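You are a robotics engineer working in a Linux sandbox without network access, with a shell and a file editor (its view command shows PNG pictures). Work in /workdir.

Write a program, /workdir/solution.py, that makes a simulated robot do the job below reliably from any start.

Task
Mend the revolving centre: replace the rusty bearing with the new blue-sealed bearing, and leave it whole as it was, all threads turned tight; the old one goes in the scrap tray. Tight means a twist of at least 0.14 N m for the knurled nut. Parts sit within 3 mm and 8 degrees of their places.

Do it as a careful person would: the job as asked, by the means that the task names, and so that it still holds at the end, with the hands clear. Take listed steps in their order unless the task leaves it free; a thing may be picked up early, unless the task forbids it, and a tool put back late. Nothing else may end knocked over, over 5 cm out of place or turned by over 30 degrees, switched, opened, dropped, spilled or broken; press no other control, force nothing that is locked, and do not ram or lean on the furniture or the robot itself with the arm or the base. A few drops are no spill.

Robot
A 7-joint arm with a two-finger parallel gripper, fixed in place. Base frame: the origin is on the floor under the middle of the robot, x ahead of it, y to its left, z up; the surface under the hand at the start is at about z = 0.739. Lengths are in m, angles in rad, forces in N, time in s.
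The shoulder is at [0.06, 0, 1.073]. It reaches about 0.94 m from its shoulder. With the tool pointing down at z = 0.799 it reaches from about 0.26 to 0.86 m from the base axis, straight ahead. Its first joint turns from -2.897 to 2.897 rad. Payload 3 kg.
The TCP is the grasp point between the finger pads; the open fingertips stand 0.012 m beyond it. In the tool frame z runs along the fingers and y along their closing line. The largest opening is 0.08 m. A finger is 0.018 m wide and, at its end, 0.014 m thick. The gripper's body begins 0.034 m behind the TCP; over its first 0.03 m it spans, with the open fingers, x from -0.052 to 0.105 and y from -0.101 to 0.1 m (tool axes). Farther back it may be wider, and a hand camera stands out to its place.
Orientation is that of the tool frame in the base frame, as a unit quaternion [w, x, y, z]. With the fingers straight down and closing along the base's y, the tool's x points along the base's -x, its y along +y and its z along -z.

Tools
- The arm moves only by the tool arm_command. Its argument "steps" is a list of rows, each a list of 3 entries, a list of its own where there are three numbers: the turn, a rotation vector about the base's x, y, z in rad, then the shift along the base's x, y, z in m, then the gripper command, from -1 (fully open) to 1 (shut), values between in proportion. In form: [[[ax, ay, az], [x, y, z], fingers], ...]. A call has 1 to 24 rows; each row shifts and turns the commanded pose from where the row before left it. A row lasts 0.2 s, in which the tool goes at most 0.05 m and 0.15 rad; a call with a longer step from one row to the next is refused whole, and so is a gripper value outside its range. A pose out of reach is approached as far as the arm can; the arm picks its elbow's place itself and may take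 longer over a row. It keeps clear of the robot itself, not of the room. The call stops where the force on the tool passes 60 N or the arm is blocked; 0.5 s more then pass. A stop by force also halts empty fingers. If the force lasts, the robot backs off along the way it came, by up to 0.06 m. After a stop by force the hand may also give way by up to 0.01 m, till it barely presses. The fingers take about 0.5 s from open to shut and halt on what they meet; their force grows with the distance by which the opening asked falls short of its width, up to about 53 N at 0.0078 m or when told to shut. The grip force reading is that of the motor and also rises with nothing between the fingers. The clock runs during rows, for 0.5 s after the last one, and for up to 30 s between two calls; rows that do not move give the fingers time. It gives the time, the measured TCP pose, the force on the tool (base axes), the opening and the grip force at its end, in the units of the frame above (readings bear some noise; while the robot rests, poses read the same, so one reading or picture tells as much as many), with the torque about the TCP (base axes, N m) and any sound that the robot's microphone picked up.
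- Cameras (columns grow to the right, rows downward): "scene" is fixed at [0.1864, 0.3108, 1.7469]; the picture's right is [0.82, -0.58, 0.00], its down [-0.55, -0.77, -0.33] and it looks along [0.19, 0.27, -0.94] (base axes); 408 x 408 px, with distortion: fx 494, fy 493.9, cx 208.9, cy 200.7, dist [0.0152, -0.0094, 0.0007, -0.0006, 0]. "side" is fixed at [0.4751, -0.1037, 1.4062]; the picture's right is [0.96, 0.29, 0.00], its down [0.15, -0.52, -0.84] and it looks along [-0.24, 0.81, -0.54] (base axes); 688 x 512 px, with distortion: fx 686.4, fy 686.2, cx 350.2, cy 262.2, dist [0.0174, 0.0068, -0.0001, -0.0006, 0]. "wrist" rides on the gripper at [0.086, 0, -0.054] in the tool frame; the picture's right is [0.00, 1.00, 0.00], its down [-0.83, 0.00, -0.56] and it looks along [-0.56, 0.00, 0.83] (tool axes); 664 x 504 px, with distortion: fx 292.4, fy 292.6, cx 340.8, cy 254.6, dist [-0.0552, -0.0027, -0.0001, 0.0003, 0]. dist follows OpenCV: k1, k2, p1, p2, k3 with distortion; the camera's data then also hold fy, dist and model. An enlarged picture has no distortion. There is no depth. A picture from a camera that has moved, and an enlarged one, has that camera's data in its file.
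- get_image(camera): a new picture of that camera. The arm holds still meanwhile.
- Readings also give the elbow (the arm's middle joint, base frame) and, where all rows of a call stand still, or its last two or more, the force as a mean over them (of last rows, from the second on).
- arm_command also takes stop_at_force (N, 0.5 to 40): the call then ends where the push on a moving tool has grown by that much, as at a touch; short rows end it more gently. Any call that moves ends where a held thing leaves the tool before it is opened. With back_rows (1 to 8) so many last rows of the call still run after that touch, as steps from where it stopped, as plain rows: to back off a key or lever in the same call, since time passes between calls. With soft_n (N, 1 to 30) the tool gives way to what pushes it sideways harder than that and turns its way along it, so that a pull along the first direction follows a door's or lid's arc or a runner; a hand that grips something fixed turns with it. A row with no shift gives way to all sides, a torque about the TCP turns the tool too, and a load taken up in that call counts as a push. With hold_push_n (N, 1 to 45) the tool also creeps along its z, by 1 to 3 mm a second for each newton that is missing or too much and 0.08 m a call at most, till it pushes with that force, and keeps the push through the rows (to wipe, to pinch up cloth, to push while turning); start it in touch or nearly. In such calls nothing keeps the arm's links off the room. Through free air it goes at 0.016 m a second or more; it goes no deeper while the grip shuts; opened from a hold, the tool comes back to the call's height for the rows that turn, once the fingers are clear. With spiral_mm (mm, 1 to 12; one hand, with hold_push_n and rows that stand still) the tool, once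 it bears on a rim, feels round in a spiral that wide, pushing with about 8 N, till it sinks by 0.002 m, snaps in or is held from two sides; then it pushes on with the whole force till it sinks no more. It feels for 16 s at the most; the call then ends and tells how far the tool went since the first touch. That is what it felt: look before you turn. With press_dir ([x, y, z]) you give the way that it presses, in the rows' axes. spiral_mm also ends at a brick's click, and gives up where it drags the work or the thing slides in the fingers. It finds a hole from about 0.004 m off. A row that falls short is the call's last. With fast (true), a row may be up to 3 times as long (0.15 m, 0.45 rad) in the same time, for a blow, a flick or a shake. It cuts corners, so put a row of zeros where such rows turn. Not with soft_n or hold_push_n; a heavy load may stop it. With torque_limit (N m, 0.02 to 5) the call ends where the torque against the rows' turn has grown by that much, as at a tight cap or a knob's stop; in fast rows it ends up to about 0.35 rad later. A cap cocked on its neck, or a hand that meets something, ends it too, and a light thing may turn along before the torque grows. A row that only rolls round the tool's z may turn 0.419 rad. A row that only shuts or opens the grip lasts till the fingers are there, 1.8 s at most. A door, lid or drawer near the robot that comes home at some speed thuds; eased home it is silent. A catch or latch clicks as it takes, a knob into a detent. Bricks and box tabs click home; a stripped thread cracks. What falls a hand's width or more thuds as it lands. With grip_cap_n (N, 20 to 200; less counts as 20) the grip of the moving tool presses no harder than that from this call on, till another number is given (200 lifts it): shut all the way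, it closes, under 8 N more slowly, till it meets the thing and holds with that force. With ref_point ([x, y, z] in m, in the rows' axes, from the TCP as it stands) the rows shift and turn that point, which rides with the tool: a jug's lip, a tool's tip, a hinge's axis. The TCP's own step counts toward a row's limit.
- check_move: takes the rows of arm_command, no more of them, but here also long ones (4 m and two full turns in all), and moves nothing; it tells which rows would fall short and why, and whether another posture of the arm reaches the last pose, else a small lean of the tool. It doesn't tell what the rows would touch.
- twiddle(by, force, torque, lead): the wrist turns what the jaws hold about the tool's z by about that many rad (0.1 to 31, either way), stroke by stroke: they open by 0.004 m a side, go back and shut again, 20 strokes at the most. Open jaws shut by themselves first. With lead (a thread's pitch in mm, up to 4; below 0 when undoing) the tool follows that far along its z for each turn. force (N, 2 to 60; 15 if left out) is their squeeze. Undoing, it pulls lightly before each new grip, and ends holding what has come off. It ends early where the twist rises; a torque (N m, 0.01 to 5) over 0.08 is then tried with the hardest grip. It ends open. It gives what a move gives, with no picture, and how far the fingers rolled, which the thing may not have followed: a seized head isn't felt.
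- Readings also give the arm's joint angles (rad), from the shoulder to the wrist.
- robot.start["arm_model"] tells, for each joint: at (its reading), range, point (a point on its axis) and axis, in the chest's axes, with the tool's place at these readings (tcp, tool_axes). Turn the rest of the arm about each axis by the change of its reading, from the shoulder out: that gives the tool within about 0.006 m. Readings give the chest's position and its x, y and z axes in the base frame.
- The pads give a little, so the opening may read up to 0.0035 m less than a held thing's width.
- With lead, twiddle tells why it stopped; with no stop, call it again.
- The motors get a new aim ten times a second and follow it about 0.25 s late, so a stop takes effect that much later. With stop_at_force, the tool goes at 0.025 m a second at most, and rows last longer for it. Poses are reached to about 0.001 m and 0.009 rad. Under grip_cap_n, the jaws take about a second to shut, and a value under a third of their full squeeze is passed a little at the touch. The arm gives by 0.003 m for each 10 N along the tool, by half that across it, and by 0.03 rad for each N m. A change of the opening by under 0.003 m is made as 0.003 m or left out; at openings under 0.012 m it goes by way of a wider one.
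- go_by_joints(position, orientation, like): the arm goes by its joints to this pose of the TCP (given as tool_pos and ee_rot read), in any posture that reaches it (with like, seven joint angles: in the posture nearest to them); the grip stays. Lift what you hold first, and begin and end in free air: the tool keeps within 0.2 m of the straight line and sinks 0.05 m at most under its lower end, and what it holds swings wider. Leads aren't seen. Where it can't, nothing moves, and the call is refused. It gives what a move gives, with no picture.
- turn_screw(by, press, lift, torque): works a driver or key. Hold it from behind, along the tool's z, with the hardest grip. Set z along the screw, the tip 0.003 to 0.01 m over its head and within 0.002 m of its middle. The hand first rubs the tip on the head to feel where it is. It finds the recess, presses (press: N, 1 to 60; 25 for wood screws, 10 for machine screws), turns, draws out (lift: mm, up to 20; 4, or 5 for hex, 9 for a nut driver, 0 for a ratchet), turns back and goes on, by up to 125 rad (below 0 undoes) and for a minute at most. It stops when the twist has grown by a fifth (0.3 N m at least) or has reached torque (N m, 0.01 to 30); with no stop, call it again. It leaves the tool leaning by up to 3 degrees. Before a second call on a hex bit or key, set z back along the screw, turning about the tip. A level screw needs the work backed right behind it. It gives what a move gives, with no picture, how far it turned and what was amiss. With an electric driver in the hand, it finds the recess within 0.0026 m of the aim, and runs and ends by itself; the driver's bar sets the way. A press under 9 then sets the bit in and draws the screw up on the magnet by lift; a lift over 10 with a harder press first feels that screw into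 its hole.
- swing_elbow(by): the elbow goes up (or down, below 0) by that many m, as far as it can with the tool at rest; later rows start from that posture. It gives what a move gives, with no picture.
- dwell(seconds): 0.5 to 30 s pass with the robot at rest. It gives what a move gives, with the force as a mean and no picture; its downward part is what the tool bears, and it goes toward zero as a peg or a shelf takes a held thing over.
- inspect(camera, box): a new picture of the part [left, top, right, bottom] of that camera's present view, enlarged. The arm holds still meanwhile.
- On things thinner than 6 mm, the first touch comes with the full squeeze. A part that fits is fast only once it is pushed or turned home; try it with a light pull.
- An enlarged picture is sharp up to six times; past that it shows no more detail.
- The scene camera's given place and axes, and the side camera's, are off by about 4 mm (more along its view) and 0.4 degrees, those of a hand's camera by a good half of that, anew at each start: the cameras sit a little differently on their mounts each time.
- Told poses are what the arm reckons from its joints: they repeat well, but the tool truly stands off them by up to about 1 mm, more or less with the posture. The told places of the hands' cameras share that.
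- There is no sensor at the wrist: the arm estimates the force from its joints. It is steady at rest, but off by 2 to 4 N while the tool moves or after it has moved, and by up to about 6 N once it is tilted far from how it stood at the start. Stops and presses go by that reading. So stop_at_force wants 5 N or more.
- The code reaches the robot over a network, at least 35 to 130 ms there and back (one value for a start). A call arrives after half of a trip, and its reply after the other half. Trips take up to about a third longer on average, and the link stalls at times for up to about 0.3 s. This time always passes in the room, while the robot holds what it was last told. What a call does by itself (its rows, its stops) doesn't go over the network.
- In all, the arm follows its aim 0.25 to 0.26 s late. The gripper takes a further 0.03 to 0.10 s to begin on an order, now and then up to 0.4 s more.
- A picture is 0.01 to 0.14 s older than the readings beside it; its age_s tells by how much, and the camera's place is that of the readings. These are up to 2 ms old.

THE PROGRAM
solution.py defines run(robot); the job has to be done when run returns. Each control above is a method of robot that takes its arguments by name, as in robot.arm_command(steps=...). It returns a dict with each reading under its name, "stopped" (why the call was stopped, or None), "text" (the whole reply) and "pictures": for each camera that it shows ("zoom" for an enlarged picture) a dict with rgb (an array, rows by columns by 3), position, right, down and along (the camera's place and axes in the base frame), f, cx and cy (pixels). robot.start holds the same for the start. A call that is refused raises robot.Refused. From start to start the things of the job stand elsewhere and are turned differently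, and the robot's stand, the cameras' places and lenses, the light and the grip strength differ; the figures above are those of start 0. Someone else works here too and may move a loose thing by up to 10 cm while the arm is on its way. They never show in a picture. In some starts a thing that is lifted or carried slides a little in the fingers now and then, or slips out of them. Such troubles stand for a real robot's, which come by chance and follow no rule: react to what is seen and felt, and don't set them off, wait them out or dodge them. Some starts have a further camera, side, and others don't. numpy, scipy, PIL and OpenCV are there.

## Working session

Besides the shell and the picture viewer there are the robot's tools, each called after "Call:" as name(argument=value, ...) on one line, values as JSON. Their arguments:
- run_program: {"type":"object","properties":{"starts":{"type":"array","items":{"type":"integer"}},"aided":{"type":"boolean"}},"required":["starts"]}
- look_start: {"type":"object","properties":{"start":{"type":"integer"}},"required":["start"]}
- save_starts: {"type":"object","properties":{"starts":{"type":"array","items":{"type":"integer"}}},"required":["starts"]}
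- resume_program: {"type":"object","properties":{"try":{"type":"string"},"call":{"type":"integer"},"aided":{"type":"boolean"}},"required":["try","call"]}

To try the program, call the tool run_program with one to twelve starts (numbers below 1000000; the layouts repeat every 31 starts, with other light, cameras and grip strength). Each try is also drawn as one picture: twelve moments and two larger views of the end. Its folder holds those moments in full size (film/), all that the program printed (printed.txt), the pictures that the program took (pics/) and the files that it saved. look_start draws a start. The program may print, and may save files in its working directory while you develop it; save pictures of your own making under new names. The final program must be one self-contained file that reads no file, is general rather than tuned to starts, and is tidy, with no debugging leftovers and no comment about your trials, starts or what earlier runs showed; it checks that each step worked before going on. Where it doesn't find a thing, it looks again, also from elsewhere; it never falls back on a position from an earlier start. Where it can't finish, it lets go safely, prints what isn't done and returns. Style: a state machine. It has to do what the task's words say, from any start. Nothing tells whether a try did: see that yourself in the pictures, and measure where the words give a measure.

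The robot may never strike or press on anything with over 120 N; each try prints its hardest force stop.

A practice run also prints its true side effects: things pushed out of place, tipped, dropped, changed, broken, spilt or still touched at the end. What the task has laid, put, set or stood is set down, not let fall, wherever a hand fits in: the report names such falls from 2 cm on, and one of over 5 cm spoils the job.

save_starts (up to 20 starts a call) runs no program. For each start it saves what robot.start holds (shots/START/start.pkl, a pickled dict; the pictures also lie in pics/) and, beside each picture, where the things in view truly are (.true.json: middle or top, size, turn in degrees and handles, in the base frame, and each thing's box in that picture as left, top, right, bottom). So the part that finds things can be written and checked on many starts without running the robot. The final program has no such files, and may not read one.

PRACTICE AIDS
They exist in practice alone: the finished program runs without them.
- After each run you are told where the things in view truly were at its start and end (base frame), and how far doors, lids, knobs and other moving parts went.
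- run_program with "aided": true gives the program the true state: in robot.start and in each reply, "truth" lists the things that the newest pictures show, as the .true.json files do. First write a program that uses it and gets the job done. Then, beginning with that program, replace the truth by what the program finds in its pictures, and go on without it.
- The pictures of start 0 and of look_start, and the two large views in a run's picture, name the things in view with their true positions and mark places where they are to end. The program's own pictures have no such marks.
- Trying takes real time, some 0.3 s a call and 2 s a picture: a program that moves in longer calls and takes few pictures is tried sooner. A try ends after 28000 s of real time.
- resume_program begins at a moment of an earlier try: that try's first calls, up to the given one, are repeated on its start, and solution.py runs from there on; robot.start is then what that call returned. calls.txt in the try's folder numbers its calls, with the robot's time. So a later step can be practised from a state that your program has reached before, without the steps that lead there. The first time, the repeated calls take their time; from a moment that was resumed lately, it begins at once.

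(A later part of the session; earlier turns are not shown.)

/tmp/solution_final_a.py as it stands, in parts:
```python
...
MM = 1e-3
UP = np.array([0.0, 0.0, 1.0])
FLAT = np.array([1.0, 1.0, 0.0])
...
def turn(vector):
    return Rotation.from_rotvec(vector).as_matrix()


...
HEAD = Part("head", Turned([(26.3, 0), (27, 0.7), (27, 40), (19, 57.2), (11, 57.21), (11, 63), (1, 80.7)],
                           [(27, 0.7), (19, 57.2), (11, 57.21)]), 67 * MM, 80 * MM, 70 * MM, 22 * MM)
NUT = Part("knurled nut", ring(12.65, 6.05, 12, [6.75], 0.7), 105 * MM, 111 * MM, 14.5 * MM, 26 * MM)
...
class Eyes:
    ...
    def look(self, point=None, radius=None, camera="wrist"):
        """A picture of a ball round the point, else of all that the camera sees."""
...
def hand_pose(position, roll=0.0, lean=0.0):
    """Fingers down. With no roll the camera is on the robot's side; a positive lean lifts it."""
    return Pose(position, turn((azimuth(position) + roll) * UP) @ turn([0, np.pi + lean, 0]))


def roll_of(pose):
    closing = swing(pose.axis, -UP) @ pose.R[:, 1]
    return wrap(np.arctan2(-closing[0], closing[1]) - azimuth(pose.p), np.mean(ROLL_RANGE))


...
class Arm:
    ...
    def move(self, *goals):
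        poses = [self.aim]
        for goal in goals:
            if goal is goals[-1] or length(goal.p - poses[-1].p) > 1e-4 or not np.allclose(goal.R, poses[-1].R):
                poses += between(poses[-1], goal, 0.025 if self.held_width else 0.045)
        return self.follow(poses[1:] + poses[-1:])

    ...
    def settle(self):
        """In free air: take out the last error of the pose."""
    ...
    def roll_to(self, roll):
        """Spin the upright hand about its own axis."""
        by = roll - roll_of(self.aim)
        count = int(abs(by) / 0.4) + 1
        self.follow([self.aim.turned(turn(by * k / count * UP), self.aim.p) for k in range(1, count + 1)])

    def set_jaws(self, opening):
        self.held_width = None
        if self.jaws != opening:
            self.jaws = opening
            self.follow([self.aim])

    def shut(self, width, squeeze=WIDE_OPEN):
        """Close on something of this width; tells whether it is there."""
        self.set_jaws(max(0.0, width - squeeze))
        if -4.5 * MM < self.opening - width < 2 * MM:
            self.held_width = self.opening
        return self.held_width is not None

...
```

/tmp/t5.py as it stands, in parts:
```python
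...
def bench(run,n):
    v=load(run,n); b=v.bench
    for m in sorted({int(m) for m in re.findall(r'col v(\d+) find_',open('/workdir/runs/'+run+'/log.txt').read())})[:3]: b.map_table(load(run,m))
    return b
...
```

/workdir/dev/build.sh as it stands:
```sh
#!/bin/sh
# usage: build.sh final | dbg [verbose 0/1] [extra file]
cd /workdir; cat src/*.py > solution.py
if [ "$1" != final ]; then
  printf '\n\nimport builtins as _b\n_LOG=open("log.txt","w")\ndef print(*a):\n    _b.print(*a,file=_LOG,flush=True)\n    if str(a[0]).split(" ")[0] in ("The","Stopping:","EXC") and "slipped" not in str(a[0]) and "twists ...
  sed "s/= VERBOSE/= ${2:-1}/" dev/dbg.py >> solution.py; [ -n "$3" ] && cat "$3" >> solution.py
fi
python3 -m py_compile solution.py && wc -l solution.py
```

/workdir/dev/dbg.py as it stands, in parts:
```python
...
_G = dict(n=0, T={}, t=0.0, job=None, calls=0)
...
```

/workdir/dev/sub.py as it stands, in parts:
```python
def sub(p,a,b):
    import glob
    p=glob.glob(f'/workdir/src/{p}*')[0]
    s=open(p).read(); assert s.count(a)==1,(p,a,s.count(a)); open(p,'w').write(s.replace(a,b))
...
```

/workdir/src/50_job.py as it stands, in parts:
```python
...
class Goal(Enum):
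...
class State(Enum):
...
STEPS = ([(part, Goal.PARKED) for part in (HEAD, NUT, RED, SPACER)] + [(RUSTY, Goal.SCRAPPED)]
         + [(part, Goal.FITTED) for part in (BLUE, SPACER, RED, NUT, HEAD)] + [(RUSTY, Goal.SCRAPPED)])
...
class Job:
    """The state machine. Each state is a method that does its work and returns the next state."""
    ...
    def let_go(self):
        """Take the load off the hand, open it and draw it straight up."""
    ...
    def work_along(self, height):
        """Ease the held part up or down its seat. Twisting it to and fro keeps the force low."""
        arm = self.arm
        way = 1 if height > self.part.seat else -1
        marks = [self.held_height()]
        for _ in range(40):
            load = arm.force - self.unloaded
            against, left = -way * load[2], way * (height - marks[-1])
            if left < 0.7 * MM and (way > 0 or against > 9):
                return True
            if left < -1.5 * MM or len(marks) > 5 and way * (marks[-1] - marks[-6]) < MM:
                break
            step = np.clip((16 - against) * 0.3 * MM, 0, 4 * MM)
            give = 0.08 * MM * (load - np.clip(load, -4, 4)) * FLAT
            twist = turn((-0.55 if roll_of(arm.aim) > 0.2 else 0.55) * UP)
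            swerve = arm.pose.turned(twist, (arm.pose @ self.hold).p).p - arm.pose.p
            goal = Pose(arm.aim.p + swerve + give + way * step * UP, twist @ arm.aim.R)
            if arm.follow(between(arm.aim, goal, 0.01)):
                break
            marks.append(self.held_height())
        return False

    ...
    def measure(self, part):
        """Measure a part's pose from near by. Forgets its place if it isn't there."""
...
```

View /workdir/runs/035_start1028/film.png

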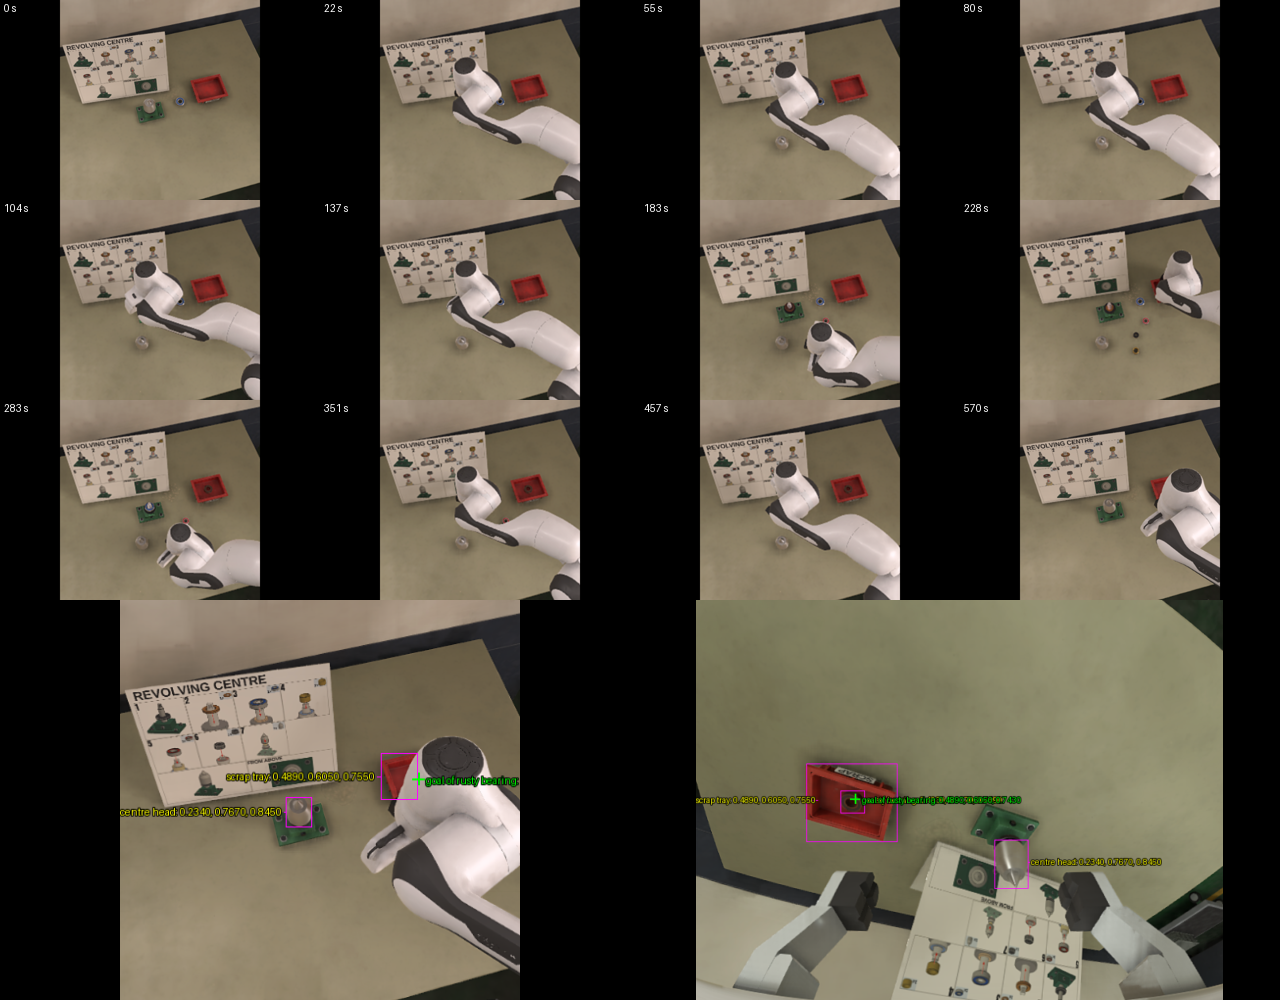

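```bash
cd /workdir && ls runs/035_start1028/pics | head -30; ls runs/035_start1028/pics | wc -l; ls runs/035_start1028/pics | tail -12; cat dev/mont.py | head -30; ls *.png dev/*.png /tmp/*.png 2>/dev/null | head -40
```

```text
000_scene.json
000_scene.png
000_side.json
000_side.png
000_wrist.json
000_wrist.png
003_zoom.json
003_zoom.png
007_zoom.json
007_zoom.png
008_zoom.json
008_zoom.png
009_zoom.json
009_zoom.png
012_zoom.json
012_zoom.png
014_zoom.json
014_zoom.png
019_zoom.json
019_zoom.png
030_zoom.json
030_zoom.png
037_zoom.json
037_zoom.png
040_zoom.json
040_zoom.png
049_zoom.json
049_zoom.png
099_zoom.json
099_zoom.png
122
421_zoom.json
421_zoom.png
429_zoom.json
429_zoom.png
431_zoom.json
431_zoom.png
447_zoom.json
447_zoom.png
450_zoom.json
450_zoom.png
451_zoom.json
451_zoom.png
import sys,cv2,numpy as np,glob,os
def mont(files,cols=3,h=500,out='/workdir/m.png',label=True):
    I=[]
    for f in files:
        im=cv2.imread(f) if isinstance(f,str) else f
        im=cv2.resize(im,(int(im.shape[1]*h/im.shape[0]),h),interpolation=cv2.INTER_AREA if h<im.shape[0] else cv2.INTER_CUBIC)
        if label and isinstance(f,str): cv2.putText(im,os.path.basename(f)[:-4],(3,14),0,0.5,(0,255,255),1)
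        I.append(im)
    rows=[np.hstack(I[i:i+cols]) for i in range(0,len(I),cols)]
    W=max(r.shape[1] for r in rows)
    cv2.imwrite(out,np.vstack([np.pad(r,((0,0),(0,W-r.shape[1]),(0,0))) for r in rows]))
if __name__=='__main__':
    d=sys.argv[1]
    if d=='last': d=sorted(glob.glob('/workdir/runs/*'),key=os.path.getmtime)[-1]
    elif d.isdigit(): d=glob.glob(f'/workdir/runs/{int(d):03d}_*')[0]
    fs=[]
    for n in sys.argv[4:]: fs+=sorted(glob.glob(f'{d}/{n}.png'))
    mont(fs,int(sys.argv[2]),int(sys.argv[3]))
m.png
m2.png
m_scene1.png
m_scene2.png
```

```bash
cd /workdir && python3 dev/mont.py runs/035_start1028 3 420 pics/008_zoom pics/012_zoom pics/014_zoom pics/037_zoom pics/450_zoom pics/451_zoom
```

```text
(no output)
```

View /workdir/m.png

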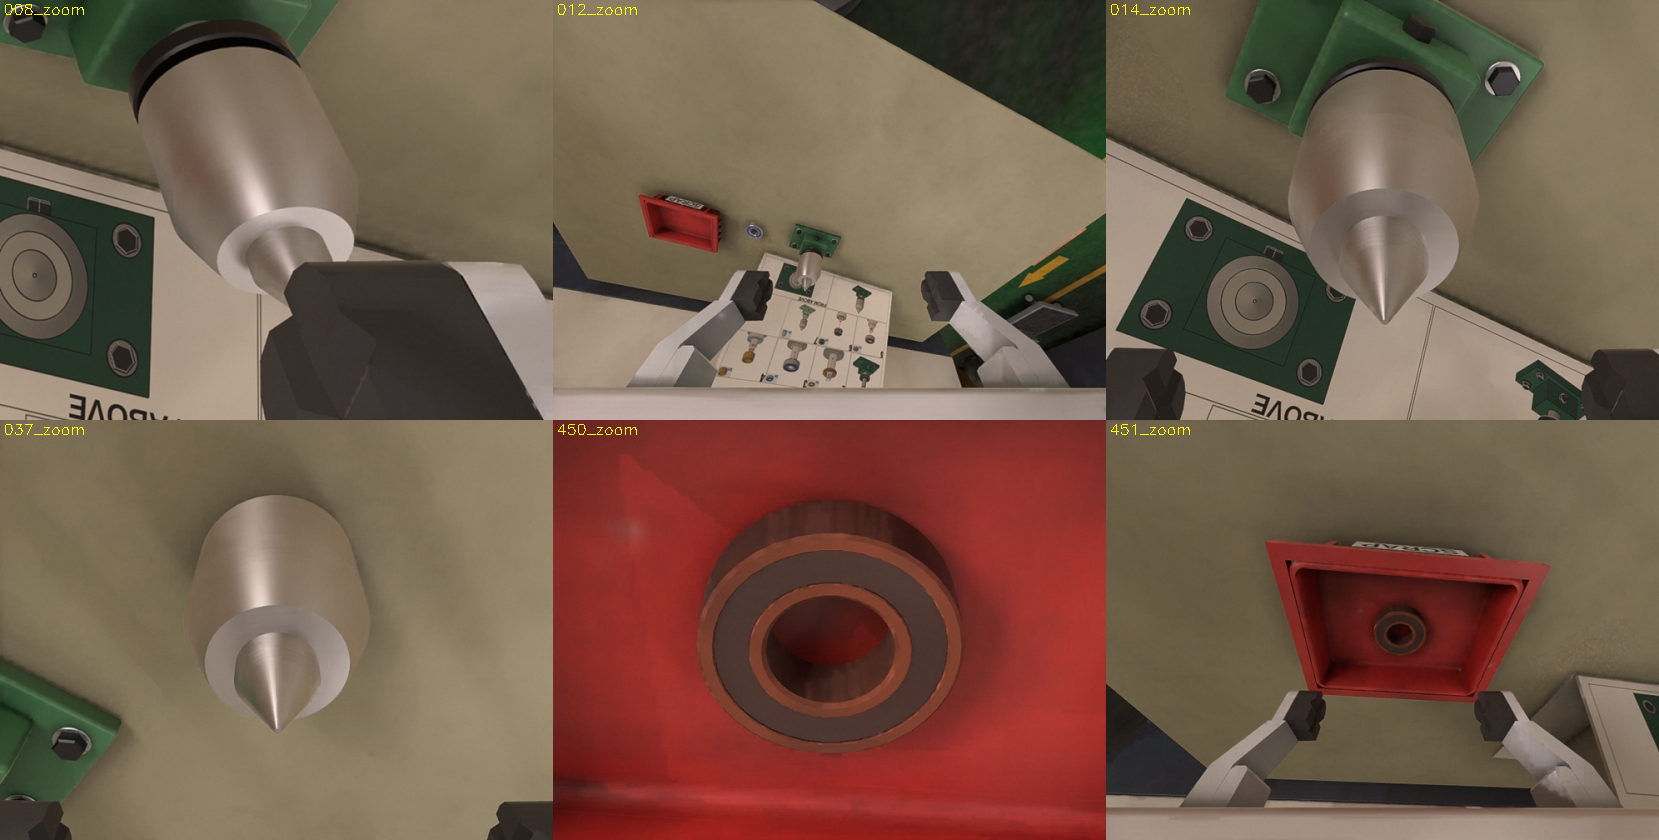

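```bash
cd /workdir && cat dev/twist.py; cat dev/dbg.py; cat dev/sub.py
```

```text
_tight = Job.tighten
def _tight2(s):
    R = []; rd = s.arm.read
    s.arm.read = lambda r: (rd(r), R.append((r['torque'][2], r['opening'])))
    r = _tight(s); del s.arm.read
    print('The twists', [t for t, o in R if o < 0.027], 'open', R[-1][0], s.nut_tight)
    return r
Job.tighten = _tight2


# ======================================================================= development only
import pickle as _pk, time as _time, traceback as _tb
np.set_printoptions(precision=1, suppress=True, linewidth=200)
_G = dict(n=0, T={}, t=0.0, job=None, calls=0)
_NAMES = {'head': 'centre head', 'spacer': 'bearing spacer'}
_VERBOSE = VERBOSE
class _Spy:
    def __init__(s, r): s.r = r; s.start = r.start; s.Refused = r.Refused; s.note(r.start)
    def note(s, rep):
        for t in rep.get('truth') or []: _G['T'][t['name']] = dict(t, at=rep.get('t', _G['t']))
        _G['t'] = rep.get('t', _G['t'])
    def __getattr__(s, k):
        def f(**kw):
            rep = getattr(s.r, k)(**kw); s.note(rep); _G['calls'] += 1
            if k == 'inspect': _G['pic'] = rep['pictures']['zoom']; return rep
            ex = [x for x in rep['text'].split('\n') if x.split(':')[0] not in ('t','tool_pos','ee_rot','force','torque','opening','grasp_force','joint angles','elbow','chest position','chest axes','mean force',"joints allow a turn about the tool's z of")]
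            if 'tool_pos' in rep and (ex or _VERBOSE):
                j = _G['job']; O = j.bench.fixture.p if j and j.bench.fixture else 0
                print('     .', _G['calls'], k[:7], len(kw.get('steps', [])), 't%.1f' % rep['t'], (np.array(rep['tool_pos']) - O) * 1e3, 'lag', (j.arm.aim.p - rep['tool_pos']) * 1e3, 'F', np.array(rep['force']), 'Tz %.2f' % rep['torque'][2], 'o%.1f g%.0f' % (rep['opening'] * 1e3, rep['grasp_force']), 'j', np.array(rep['joint angles']), ' | '.join(ex).replace("the force on the tool changed by as much as was asked; the commanded pose now lies on the row's line, as far along as the tool got", 'TOUCH'))
            return rep
        return f
def _truth(part):
    t = _G['T'].get(_NAMES.get(part.name, part.name)); j = _G['job']
    return '' if not t or not j.bench.fixture else f"true {(np.array(t['centre']) - j.bench.fixture.p) * 1e3} tilt {t['tilt']} @{t['at']:.0f}"
_look = Eyes.look
def _look2(s, point=None, radius=None, camera='wrist'):
    v = _look(s, point, radius, camera); _G['n'] += 1; v.n = _G['n']; b = _G['job'].bench
    P = lambda p: p and (p.p, p.R)
    d = dict(_G['pic']); d['rgb'] = cv2.imencode('.jpg', np.asarray(d['rgb'])[:, :, ::-1], [1, 97])[1]
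    _pk.dump(dict(pic=d, camera=P(v.camera), tool=P(v.tool), hidden=np.packbits(v.hidden), T=dict(_G['T']), cam=camera, wide=point is None, opening=s.arm.opening, fixture=P(b.fixture), tray=P(b.tray), leaflet=P(b.leaflet), places={k.name: P(p) for k, p in b.places.items()}, part=_G['job'].steps and _G['job'].part.name), open(f'v{v.n:03d}.pkl', 'wb'))
    return v
Eyes.look = _look2
_match = match
def match(shape, view, guesses, shifts, slack):
    t = _time.process_time(); f = _match(shape, view, guesses, shifts, slack); j = _G['job']
    O = j.bench.fixture.p if j.bench.fixture else 0
    im = (np.sqrt(view.rgb[:, :, ::-1]) * 16).astype(np.uint8).copy()
    for p in view.trace(shape, f.pose)[1]: cv2.circle(im, tuple(np.round(p).astype(int).tolist()), 1, (0, 255, 0), -1)
    cv2.putText(im, '%.2f' % f.score, (560, 30), 0, 1, (0, 255, 255), 2); cv2.imwrite(f'f{view.n:03d}.jpg', im)
    mid = f.pose(getattr(shape, 'middle', np.zeros(3)))
    print(f'   fit v{view.n} {_tb.extract_stack()[-2].name} {f.score:.2f} mid', (mid - O) * 1e3, 'tilt %.1f' % np.degrees(f.pose.tilt), 'tool', view.tool.local(f.pose.p) * 1e3 if view.tool else '', _truth(j.part), 'cpu %.1f' % (_time.process_time() - t))
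    return f
_mc = match_colour
def match_colour(view, *a, **k):
    f = _mc(view, *a, **k); n = _tb.extract_stack()[-2].name
    t = _G['T'].get(dict(find_tray='scrap tray', find_leaflet='centre leaflet', find_fixture='centre head').get(n))
    print(f'   col v{view.n} {n} {f.score:.2f}', f.pose and (f.pose(np.array([0, .0965 * (n == 'find_leaflet'), 0])) * 1e3, round(np.degrees(np.arctan2(f.pose.R[1, 0], f.pose.R[0, 0])))), t and (t['centre'], t['yaw']))
    return f
for _s in State:
    if _s is not State.DONE:
        def _w(fn, name):
            def g(self):
                print(f"{name} t={_G['t']:.0f} c={_G['calls']} cpu={_time.process_time():.0f}", self.steps and (self.part.name + ' ' + self.goal.name + ' ' + _truth(self.part)))
                return fn(self)
            return g
        setattr(Job, _s.name.lower(), _w(getattr(Job, _s.name.lower()), _s.name))
def run(robot):
    j = _G['job'] = Job(_Spy(robot))
    try: j.run()
    except Exception: print('EXC', _tb.format_exc())
    print('END t=%.0f' % _G['t'], 'left', len(j.steps), 'fixture', j.bench.fixture and j.bench.fixture.p * 1e3)
    for p in (HEAD, NUT, RED, SPACER, BLUE, RUSTY): print('  ', p.name, _truth(p))
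def sub(p,a,b):
    import glob
    p=glob.glob(f'/workdir/src/{p}*')[0]
    s=open(p).read(); assert s.count(a)==1,(p,a,s.count(a)); open(p,'w').write(s.replace(a,b))
def cut(p,a,z,b):
    """replace from a up to (not including) z"""
    import glob
    p=glob.glob(f'/workdir/src/{p}*')[0]
    s=open(p).read(); assert s.count(a)==1,(p,a,s.count(a)); i=s.index(a); j=s.index(z,i+1) if z else len(s); open(p,'w').write(s[:i]+b+s[j:])
```

```bash
cd /workdir && cp -r src /tmp/src_v5 && python3 - <<'E'
import sys; sys.path.insert(0,'dev')
from sub import *
sub('50','''        """Ease the held part up or down its seat. Twisting it to and fro keeps the force low."""''','''        """Ease the held part up or down its seat. Twisting it to and fro keeps the force low; it ends twisted back."""''')
sub('50','''            if left < 0.7 * MM and (way > 0 or against > 9):
                return True
            if left < -1.5 * MM or len(marks) > 5 and way * (marks[-1] - marks[-6]) < MM:
                break
            step = np.clip((16 - against) * 0.3 * MM, 0, 4 * MM)
            give = 0.08 * MM * (load - np.clip(load, -4, 4)) * FLAT
            twist = turn((-0.55 if roll_of(arm.aim) > 0.2 else 0.55) * UP)
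''','''            there, twisted = left < 0.7 * MM and (way > 0 or against > 9), roll_of(arm.aim) > 0.2
            if there and not twisted:
                return True
            if not there and (left < -1.5 * MM or len(marks) > 5 and way * (marks[-1] - marks[-6]) < MM):
                break
            step = 0.0 if there else np.clip((16 - against) * 0.3 * MM, 0, 4 * MM)
            give = 0.08 * MM * (load - np.clip(load, -4, 4)) * FLAT
            twist = turn((-0.55 if twisted else 0.55) * UP)
''')
E
cat > dev/audit.py <<'E'

_wd = Job.withdraw
def _wd2(s):
    if not _G.get('again'):
        _G['again'] = 1
        print('The head yaw', _G['T'].get('centre head', {}).get('yaw'))
        s.steps = [(HEAD, Goal.PARKED)]
        return State.LOCATE
    s.steps = [(NUT, Goal.FITTED)]
    arm = s.arm
    pose = s.measure(NUT)
    print('The nut height', (pose.p[2] - s.bench.table) * 1e3)
    arm.set_jaws(NUT.width + 0.008)
    arm.move(hand_pose(s.bench.fixture.p + (NUT.seat + NUT.grip) * UP, 0.0)); arm.settle()
    arm.roll_to(-0.6); arm.roll_to(0.0)
    free = arm.twist
    arm.shut(NUT.width)
    R = [(round(arm.twist, 2), round(roll_of(arm.pose), 3))]
    for _ in range(24):
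        arm.roll_to(roll_of(arm.aim) + 0.005)
        R.append((round(arm.twist, 2), round(roll_of(arm.pose), 3)))
    for _ in range(10):
        arm.roll_to(roll_of(arm.aim) + 0.1)
        R.append((round(arm.twist, 2), round(roll_of(arm.pose), 3)))
    arm.set_jaws(NUT.width + 0.012)
    print('The undo free', free, ' '.join('%.2f@%.3f' % r for r in R), 'open', arm.twist)
    s.let_go(); s.steps = []
    return _wd(s)
Job.withdraw = _wd2
E
awk 'length>120' src/*.py; dev/build.sh dbg 1 dev/audit.py
```

```text
1583 solution.py
```

Call:
run_program(starts=[1024,1025,1027,1030,1033,1035], aided=true)

```text
start 1024: the program ran to its end; ended at 599 s after 443 calls; force stops 0; side effects: none; picture: runs/036_start1024/film.png
truly, at the start (base frame, m): blue-sealed bearing middle [0.606, 0.299, 0.75], turned 157.0 degrees; centre head middle [0.508, 0.579, 0.851], turned -56.0 degrees; scrap top [0.588, 0.463, 0.75], turned 20.0 degrees
truly, at the end (base frame, m): blue-sealed bearing middle [0.508, 0.579, 0.817], turned 180.0 degrees; bearing spacer middle [0.507, 0.579, 0.831], turned -57.0 degrees; red-sealed bearing middle [0.508, 0.579, 0.844], turned -56.0 degrees; centre head middle [0.348, 0.579, 0.784], turned -45.0 degrees; knurled nut middle [0.508, 0.579, 0.855], turned -119.0 degrees; rusty bearing middle [0.591, 0.464, 0.756], turned -40.0 degrees; scrap top [0.588, 0.463, 0.75], turned 20.0 degrees; scrap tray middle [0.588, 0.463, 0.761], turned 20.0 degrees; centre leaflet middle [0.739, 0.627, 0.876], turned -53.0 degrees
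The head yaw -56.0
The nut height 105.40927324580495
The undo free 0.0 -0.03@-0.003 -0.03@-0.003 -0.13@0.003 -0.13@0.008 -0.09@0.011 -0.07@0.017 -0.10@0.021 -0.04@0.026 -0.08@0.030 -0.07@0.035 -0.09@0.042 -0.07@0.048 -0.08@0.053 -0.09@0.057 -0.12@0.062 -0.12@0.064 -0.12@0.070 -0.08@0.073 -0.09@0.085 -0.14@0.088 -0.13@0.094 -0.11@0.096 -0.07@0.100 -0.06@0.105 -0.10@0.110 0.00@0.217 0.01@0.313 0.07@0.417 -0.05@0.518 -0.11@0.616 0.04@0.719 0.06@0.820 -0.01@0.918 -0.03@1.018 -0.01@1.119 open -0.03
The revolving centre is mended.

start 1025: the program ran to its end; ended at 711 s after 489 calls; force stops 0; side effects: none; picture: runs/036_start1025/film.png
truly, at the start (base frame, m): blue-sealed bearing middle [0.499, 0.701, 0.745], turned -61.0 degrees; centre head middle [0.486, 0.581, 0.847], turned -56.0 degrees; scrap top [0.688, 0.356, 0.745], turned -56.0 degrees
truly, at the end (base frame, m): blue-sealed bearing middle [0.486, 0.581, 0.812], turned -59.0 degrees; bearing spacer middle [0.486, 0.581, 0.826], turned -56.0 degrees; red-sealed bearing middle [0.486, 0.581, 0.84], turned -54.0 degrees; centre head middle [0.345, 0.501, 0.78], turned -42.0 degrees; knurled nut middle [0.486, 0.581, 0.851], turned -53.0 degrees; rusty bearing middle [0.689, 0.358, 0.751], turned -80.0 degrees; scrap top [0.688, 0.356, 0.745], turned -56.0 degrees; scrap tray middle [0.688, 0.356, 0.757], turned -56.0 degrees
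The head yaw -49.0
The nut height 105.40079920679268
The undo free 0.01 0.00@0.002 -0.01@0.002 -0.20@0.006 -0.23@0.008 -0.23@0.017 -0.22@0.017 -0.23@0.025 -0.23@0.026 -0.23@0.034 -0.23@0.038 -0.23@0.047 -0.22@0.049 -0.24@0.056 -0.23@0.059 -0.23@0.065 -0.23@0.070 -0.22@0.074 -0.22@0.081 -0.23@0.088 -0.23@0.091 -0.23@0.095 -0.23@0.100 -0.23@0.106 -0.23@0.111 -0.22@0.116 -0.09@0.221 -0.10@0.319 -0.13@0.427 -0.05@0.522 0.09@0.625 0.04@0.724 -0.11@0.825 0.05@0.923 -0.02@1.024 0.08@1.128 open 0.07
The revolving centre is mended.

start 1027: the program ran to its end; ended at 643 s after 480 calls; force stops 0; side effects: none; picture: runs/036_start1027/film.png
truly, at the start (base frame, m): blue-sealed bearing middle [0.475, 0.527, 0.756], turned -157.0 degrees; centre head middle [0.422, 0.692, 0.857], turned -54.0 degrees; scrap top [0.631, 0.474, 0.756], turned -54.0 degrees
truly, at the end (base frame, m): blue-sealed bearing middle [0.422, 0.693, 0.823], turned -147.0 degrees; bearing spacer middle [0.422, 0.692, 0.837], turned -51.0 degrees; red-sealed bearing middle [0.422, 0.692, 0.85], turned -53.0 degrees; centre head middle [0.321, 0.572, 0.79], turned -54.0 degrees; knurled nut middle [0.422, 0.692, 0.862], turned 96.0 degrees; rusty bearing middle [0.636, 0.478, 0.762], turned -76.0 degrees; scrap top [0.631, 0.474, 0.756], turned -54.0 degrees; scrap tray middle [0.631, 0.474, 0.767], turned -54.0 degrees
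The head yaw -54.0
The nut height 105.56745019893377
The undo free 0.02 0.13@0.005 0.13@0.005 -0.02@0.010 0.00@0.010 -0.05@0.015 -0.06@0.022 -0.05@0.024 -0.06@0.031 -0.06@0.037 -0.06@0.041 -0.06@0.045 -0.06@0.053 -0.06@0.056 -0.05@0.062 -0.04@0.064 -0.05@0.070 -0.04@0.074 -0.01@0.082 0.00@0.086 0.00@0.091 0.02@0.096 0.03@0.100 -0.04@0.108 -0.02@0.112 -0.01@0.115 -0.05@0.217 -0.13@0.319 0.03@0.421 -0.01@0.523 0.13@0.625 0.11@0.726 0.11@0.826 0.05@0.920 0.06@1.023 0.10@1.125 open 0.09
The revolving centre is mended.

start 1030: the program ran to its end; ended at 654 s after 456 calls; force stops 0; side effects: none; picture: runs/036_start1030/film.png
truly, at the start (base frame, m): blue-sealed bearing middle [0.647, 0.337, 0.752], turned 20.0 degrees; centre head middle [0.598, 0.447, 0.853], turned -76.0 degrees; scrap top [0.482, 0.325, 0.752], turned -16.0 degrees; scrap tray middle [0.482, 0.325, 0.763], turned -16.0 degrees
truly, at the end (base frame, m): blue-sealed bearing middle [0.598, 0.447, 0.819], turned -4.0 degrees; bearing spacer middle [0.598, 0.446, 0.833], turned -76.0 degrees; red-sealed bearing middle [0.598, 0.447, 0.846], turned -76.0 degrees; centre head middle [0.458, 0.507, 0.786], turned -65.0 degrees; knurled nut middle [0.598, 0.447, 0.857], turned -179.0 degrees; rusty bearing middle [0.482, 0.324, 0.758], turned -78.0 degrees; scrap top [0.482, 0.325, 0.752], turned -16.0 degrees; scrap tray middle [0.482, 0.325, 0.763], turned -16.0 degrees
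The head yaw -77.0
The nut height 105.43877232836674
The undo free 0.14 0.20@-0.003 0.07@0.001 0.09@0.008 0.08@0.008 0.01@0.014 0.04@0.018 0.02@0.022 -0.01@0.028 0.02@0.035 -0.07@0.039 -0.02@0.046 -0.01@0.050 -0.04@0.056 -0.06@0.061 -0.08@0.067 -0.10@0.073 -0.07@0.078 -0.09@0.078 -0.14@0.084 -0.14@0.089 -0.11@0.096 -0.13@0.100 -0.12@0.104 -0.11@0.111 -0.14@0.116 0.19@0.217 0.12@0.318 -0.09@0.420 0.10@0.523 0.02@0.622 0.16@0.722 -0.06@0.819 0.06@0.924 -0.04@1.018 0.24@1.125 open 0.21
The revolving centre is mended.

start 1033: the program ran to its end; ended at 603 s after 441 calls; force stops 0; side effects: none; picture: runs/036_start1033/film.png
truly, at the start (base frame, m): blue-sealed bearing middle [0.418, 0.422, 0.737], turned -34.0 degrees; centre head middle [0.454, 0.662, 0.839], turned -60.0 degrees; scrap top [0.562, 0.508, 0.737], turned 102.0 degrees
truly, at the end (base frame, m): blue-sealed bearing middle [0.455, 0.662, 0.804], turned -23.0 degrees; bearing spacer middle [0.455, 0.662, 0.818], turned -60.0 degrees; red-sealed bearing middle [0.455, 0.663, 0.831], turned -59.0 degrees; centre head middle [0.294, 0.603, 0.772], turned -51.0 degrees; knurled nut middle [0.454, 0.662, 0.843], turned 117.0 degrees; rusty bearing middle [0.567, 0.509, 0.743], turned -74.0 degrees; scrap top [0.562, 0.508, 0.737], turned 102.0 degrees; scrap tray middle [0.562, 0.508, 0.749], turned 102.0 degrees
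The head yaw -61.0
The nut height 105.5252095748086
The undo free 0.0 0.01@0.001 0.02@0.001 -0.16@0.004 -0.17@0.008 -0.17@0.013 -0.16@0.015 -0.18@0.023 -0.17@0.027 -0.17@0.032 -0.17@0.036 -0.17@0.045 -0.17@0.048 -0.18@0.052 -0.17@0.057 -0.17@0.064 -0.17@0.068 -0.17@0.071 -0.18@0.078 -0.18@0.084 -0.18@0.090 -0.17@0.093 -0.18@0.100 -0.18@0.101 -0.17@0.107 -0.17@0.113 -0.18@0.221 0.00@0.318 -0.03@0.420 0.06@0.525 -0.07@0.620 -0.07@0.721 -0.02@0.825 -0.04@0.921 -0.07@1.024 -0.09@1.120 open -0.1
The revolving centre is mended.

start 1035: the program ran to its end; ended at 591 s after 442 calls; force stops 0; side effects: none; picture: runs/036_start1035/film.png
truly, at the start (base frame, m): blue-sealed bearing middle [0.255, 0.653, 0.743], turned -156.0 degrees; centre head middle [0.252, 0.762, 0.844], turned -35.0 degrees; scrap top [0.52, 0.622, 0.743], turned -35.0 degrees
truly, at the end (base frame, m): blue-sealed bearing middle [0.252, 0.762, 0.81], turned -155.0 degrees; bearing spacer middle [0.252, 0.762, 0.824], turned -36.0 degrees; red-sealed bearing middle [0.251, 0.762, 0.837], turned -33.0 degrees; centre head middle [0.112, 0.702, 0.777], turned -25.0 degrees; knurled nut middle [0.252, 0.762, 0.848], turned -165.0 degrees; rusty bearing middle [0.525, 0.626, 0.749], turned -58.0 degrees; scrap top [0.52, 0.622, 0.743], turned -35.0 degrees; scrap tray middle [0.52, 0.622, 0.754], turned -35.0 degrees
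The head yaw -34.0
The nut height 105.30623184135779
The undo free -0.1 -0.04@0.003 -0.04@0.003 -0.13@0.005 -0.19@0.008 -0.19@0.011 -0.19@0.015 -0.19@0.024 -0.19@0.028 -0.19@0.035 -0.18@0.037 -0.20@0.044 -0.18@0.047 -0.20@0.052 -0.18@0.057 -0.19@0.062 -0.19@0.067 -0.19@0.075 -0.19@0.078 -0.19@0.082 -0.19@0.088 -0.20@0.094 -0.18@0.099 -0.17@0.104 -0.19@0.109 -0.19@0.112 -0.27@0.218 -0.04@0.322 -0.17@0.421 -0.01@0.521 -0.13@0.624 -0.06@0.719 -0.20@0.821 0.17@0.922 -0.18@1.021 -0.05@1.124 open -0.04
The revolving centre is mended.
```

```bash
cd /workdir && cat > dev/curve.py <<'E'

STEPS[:] = [(HEAD, Goal.PARKED)]
def _wd2(s):
    s.steps = [(NUT, Goal.FITTED)]
    arm = s.arm
    def yaw():
        s.eyes.look(arm.pose.p, 0.02); t = _G['T']['knurled nut']
        return 'yaw %s z %s' % (t['yaw'], t['centre'][2])
    def seq(name, *plan, stop=9):
        R = [(arm.twist, roll_of(arm.pose))]
        for n, d in plan:
            for _ in range(n):
                arm.roll_to(roll_of(arm.aim) + d); R.append((arm.twist, roll_of(arm.pose)))
                if arm.twist > stop: break
        print('The', name, ' '.join('%.2f@%.3f' % r for r in R), yaw())
    s.measure(NUT)
    arm.set_jaws(NUT.width + 0.008)
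    arm.move(hand_pose(s.bench.fixture.p + (NUT.seat + NUT.grip) * UP, 0.0)); arm.settle()
    arm.roll_to(-0.6); arm.roll_to(0.0)
    seq('control+', (10, .01)); seq('control-', (10, -.01))
    arm.shut(NUT.width)
    seq('undo0', (6, .01), (14, .03))
    seq('do1', (40, -.02), stop=0.3)
    seq('undo1', (6, .01), (14, .03))
    seq('do2', (40, -.02), stop=0.6)
    seq('undo2', (6, .01), (14, .03))
    s.let_go(); s.steps = []
    return State.DONE
Job.withdraw = _wd2
E
dev/build.sh dbg 1 dev/curve.py
```

```text
1583 solution.py
```

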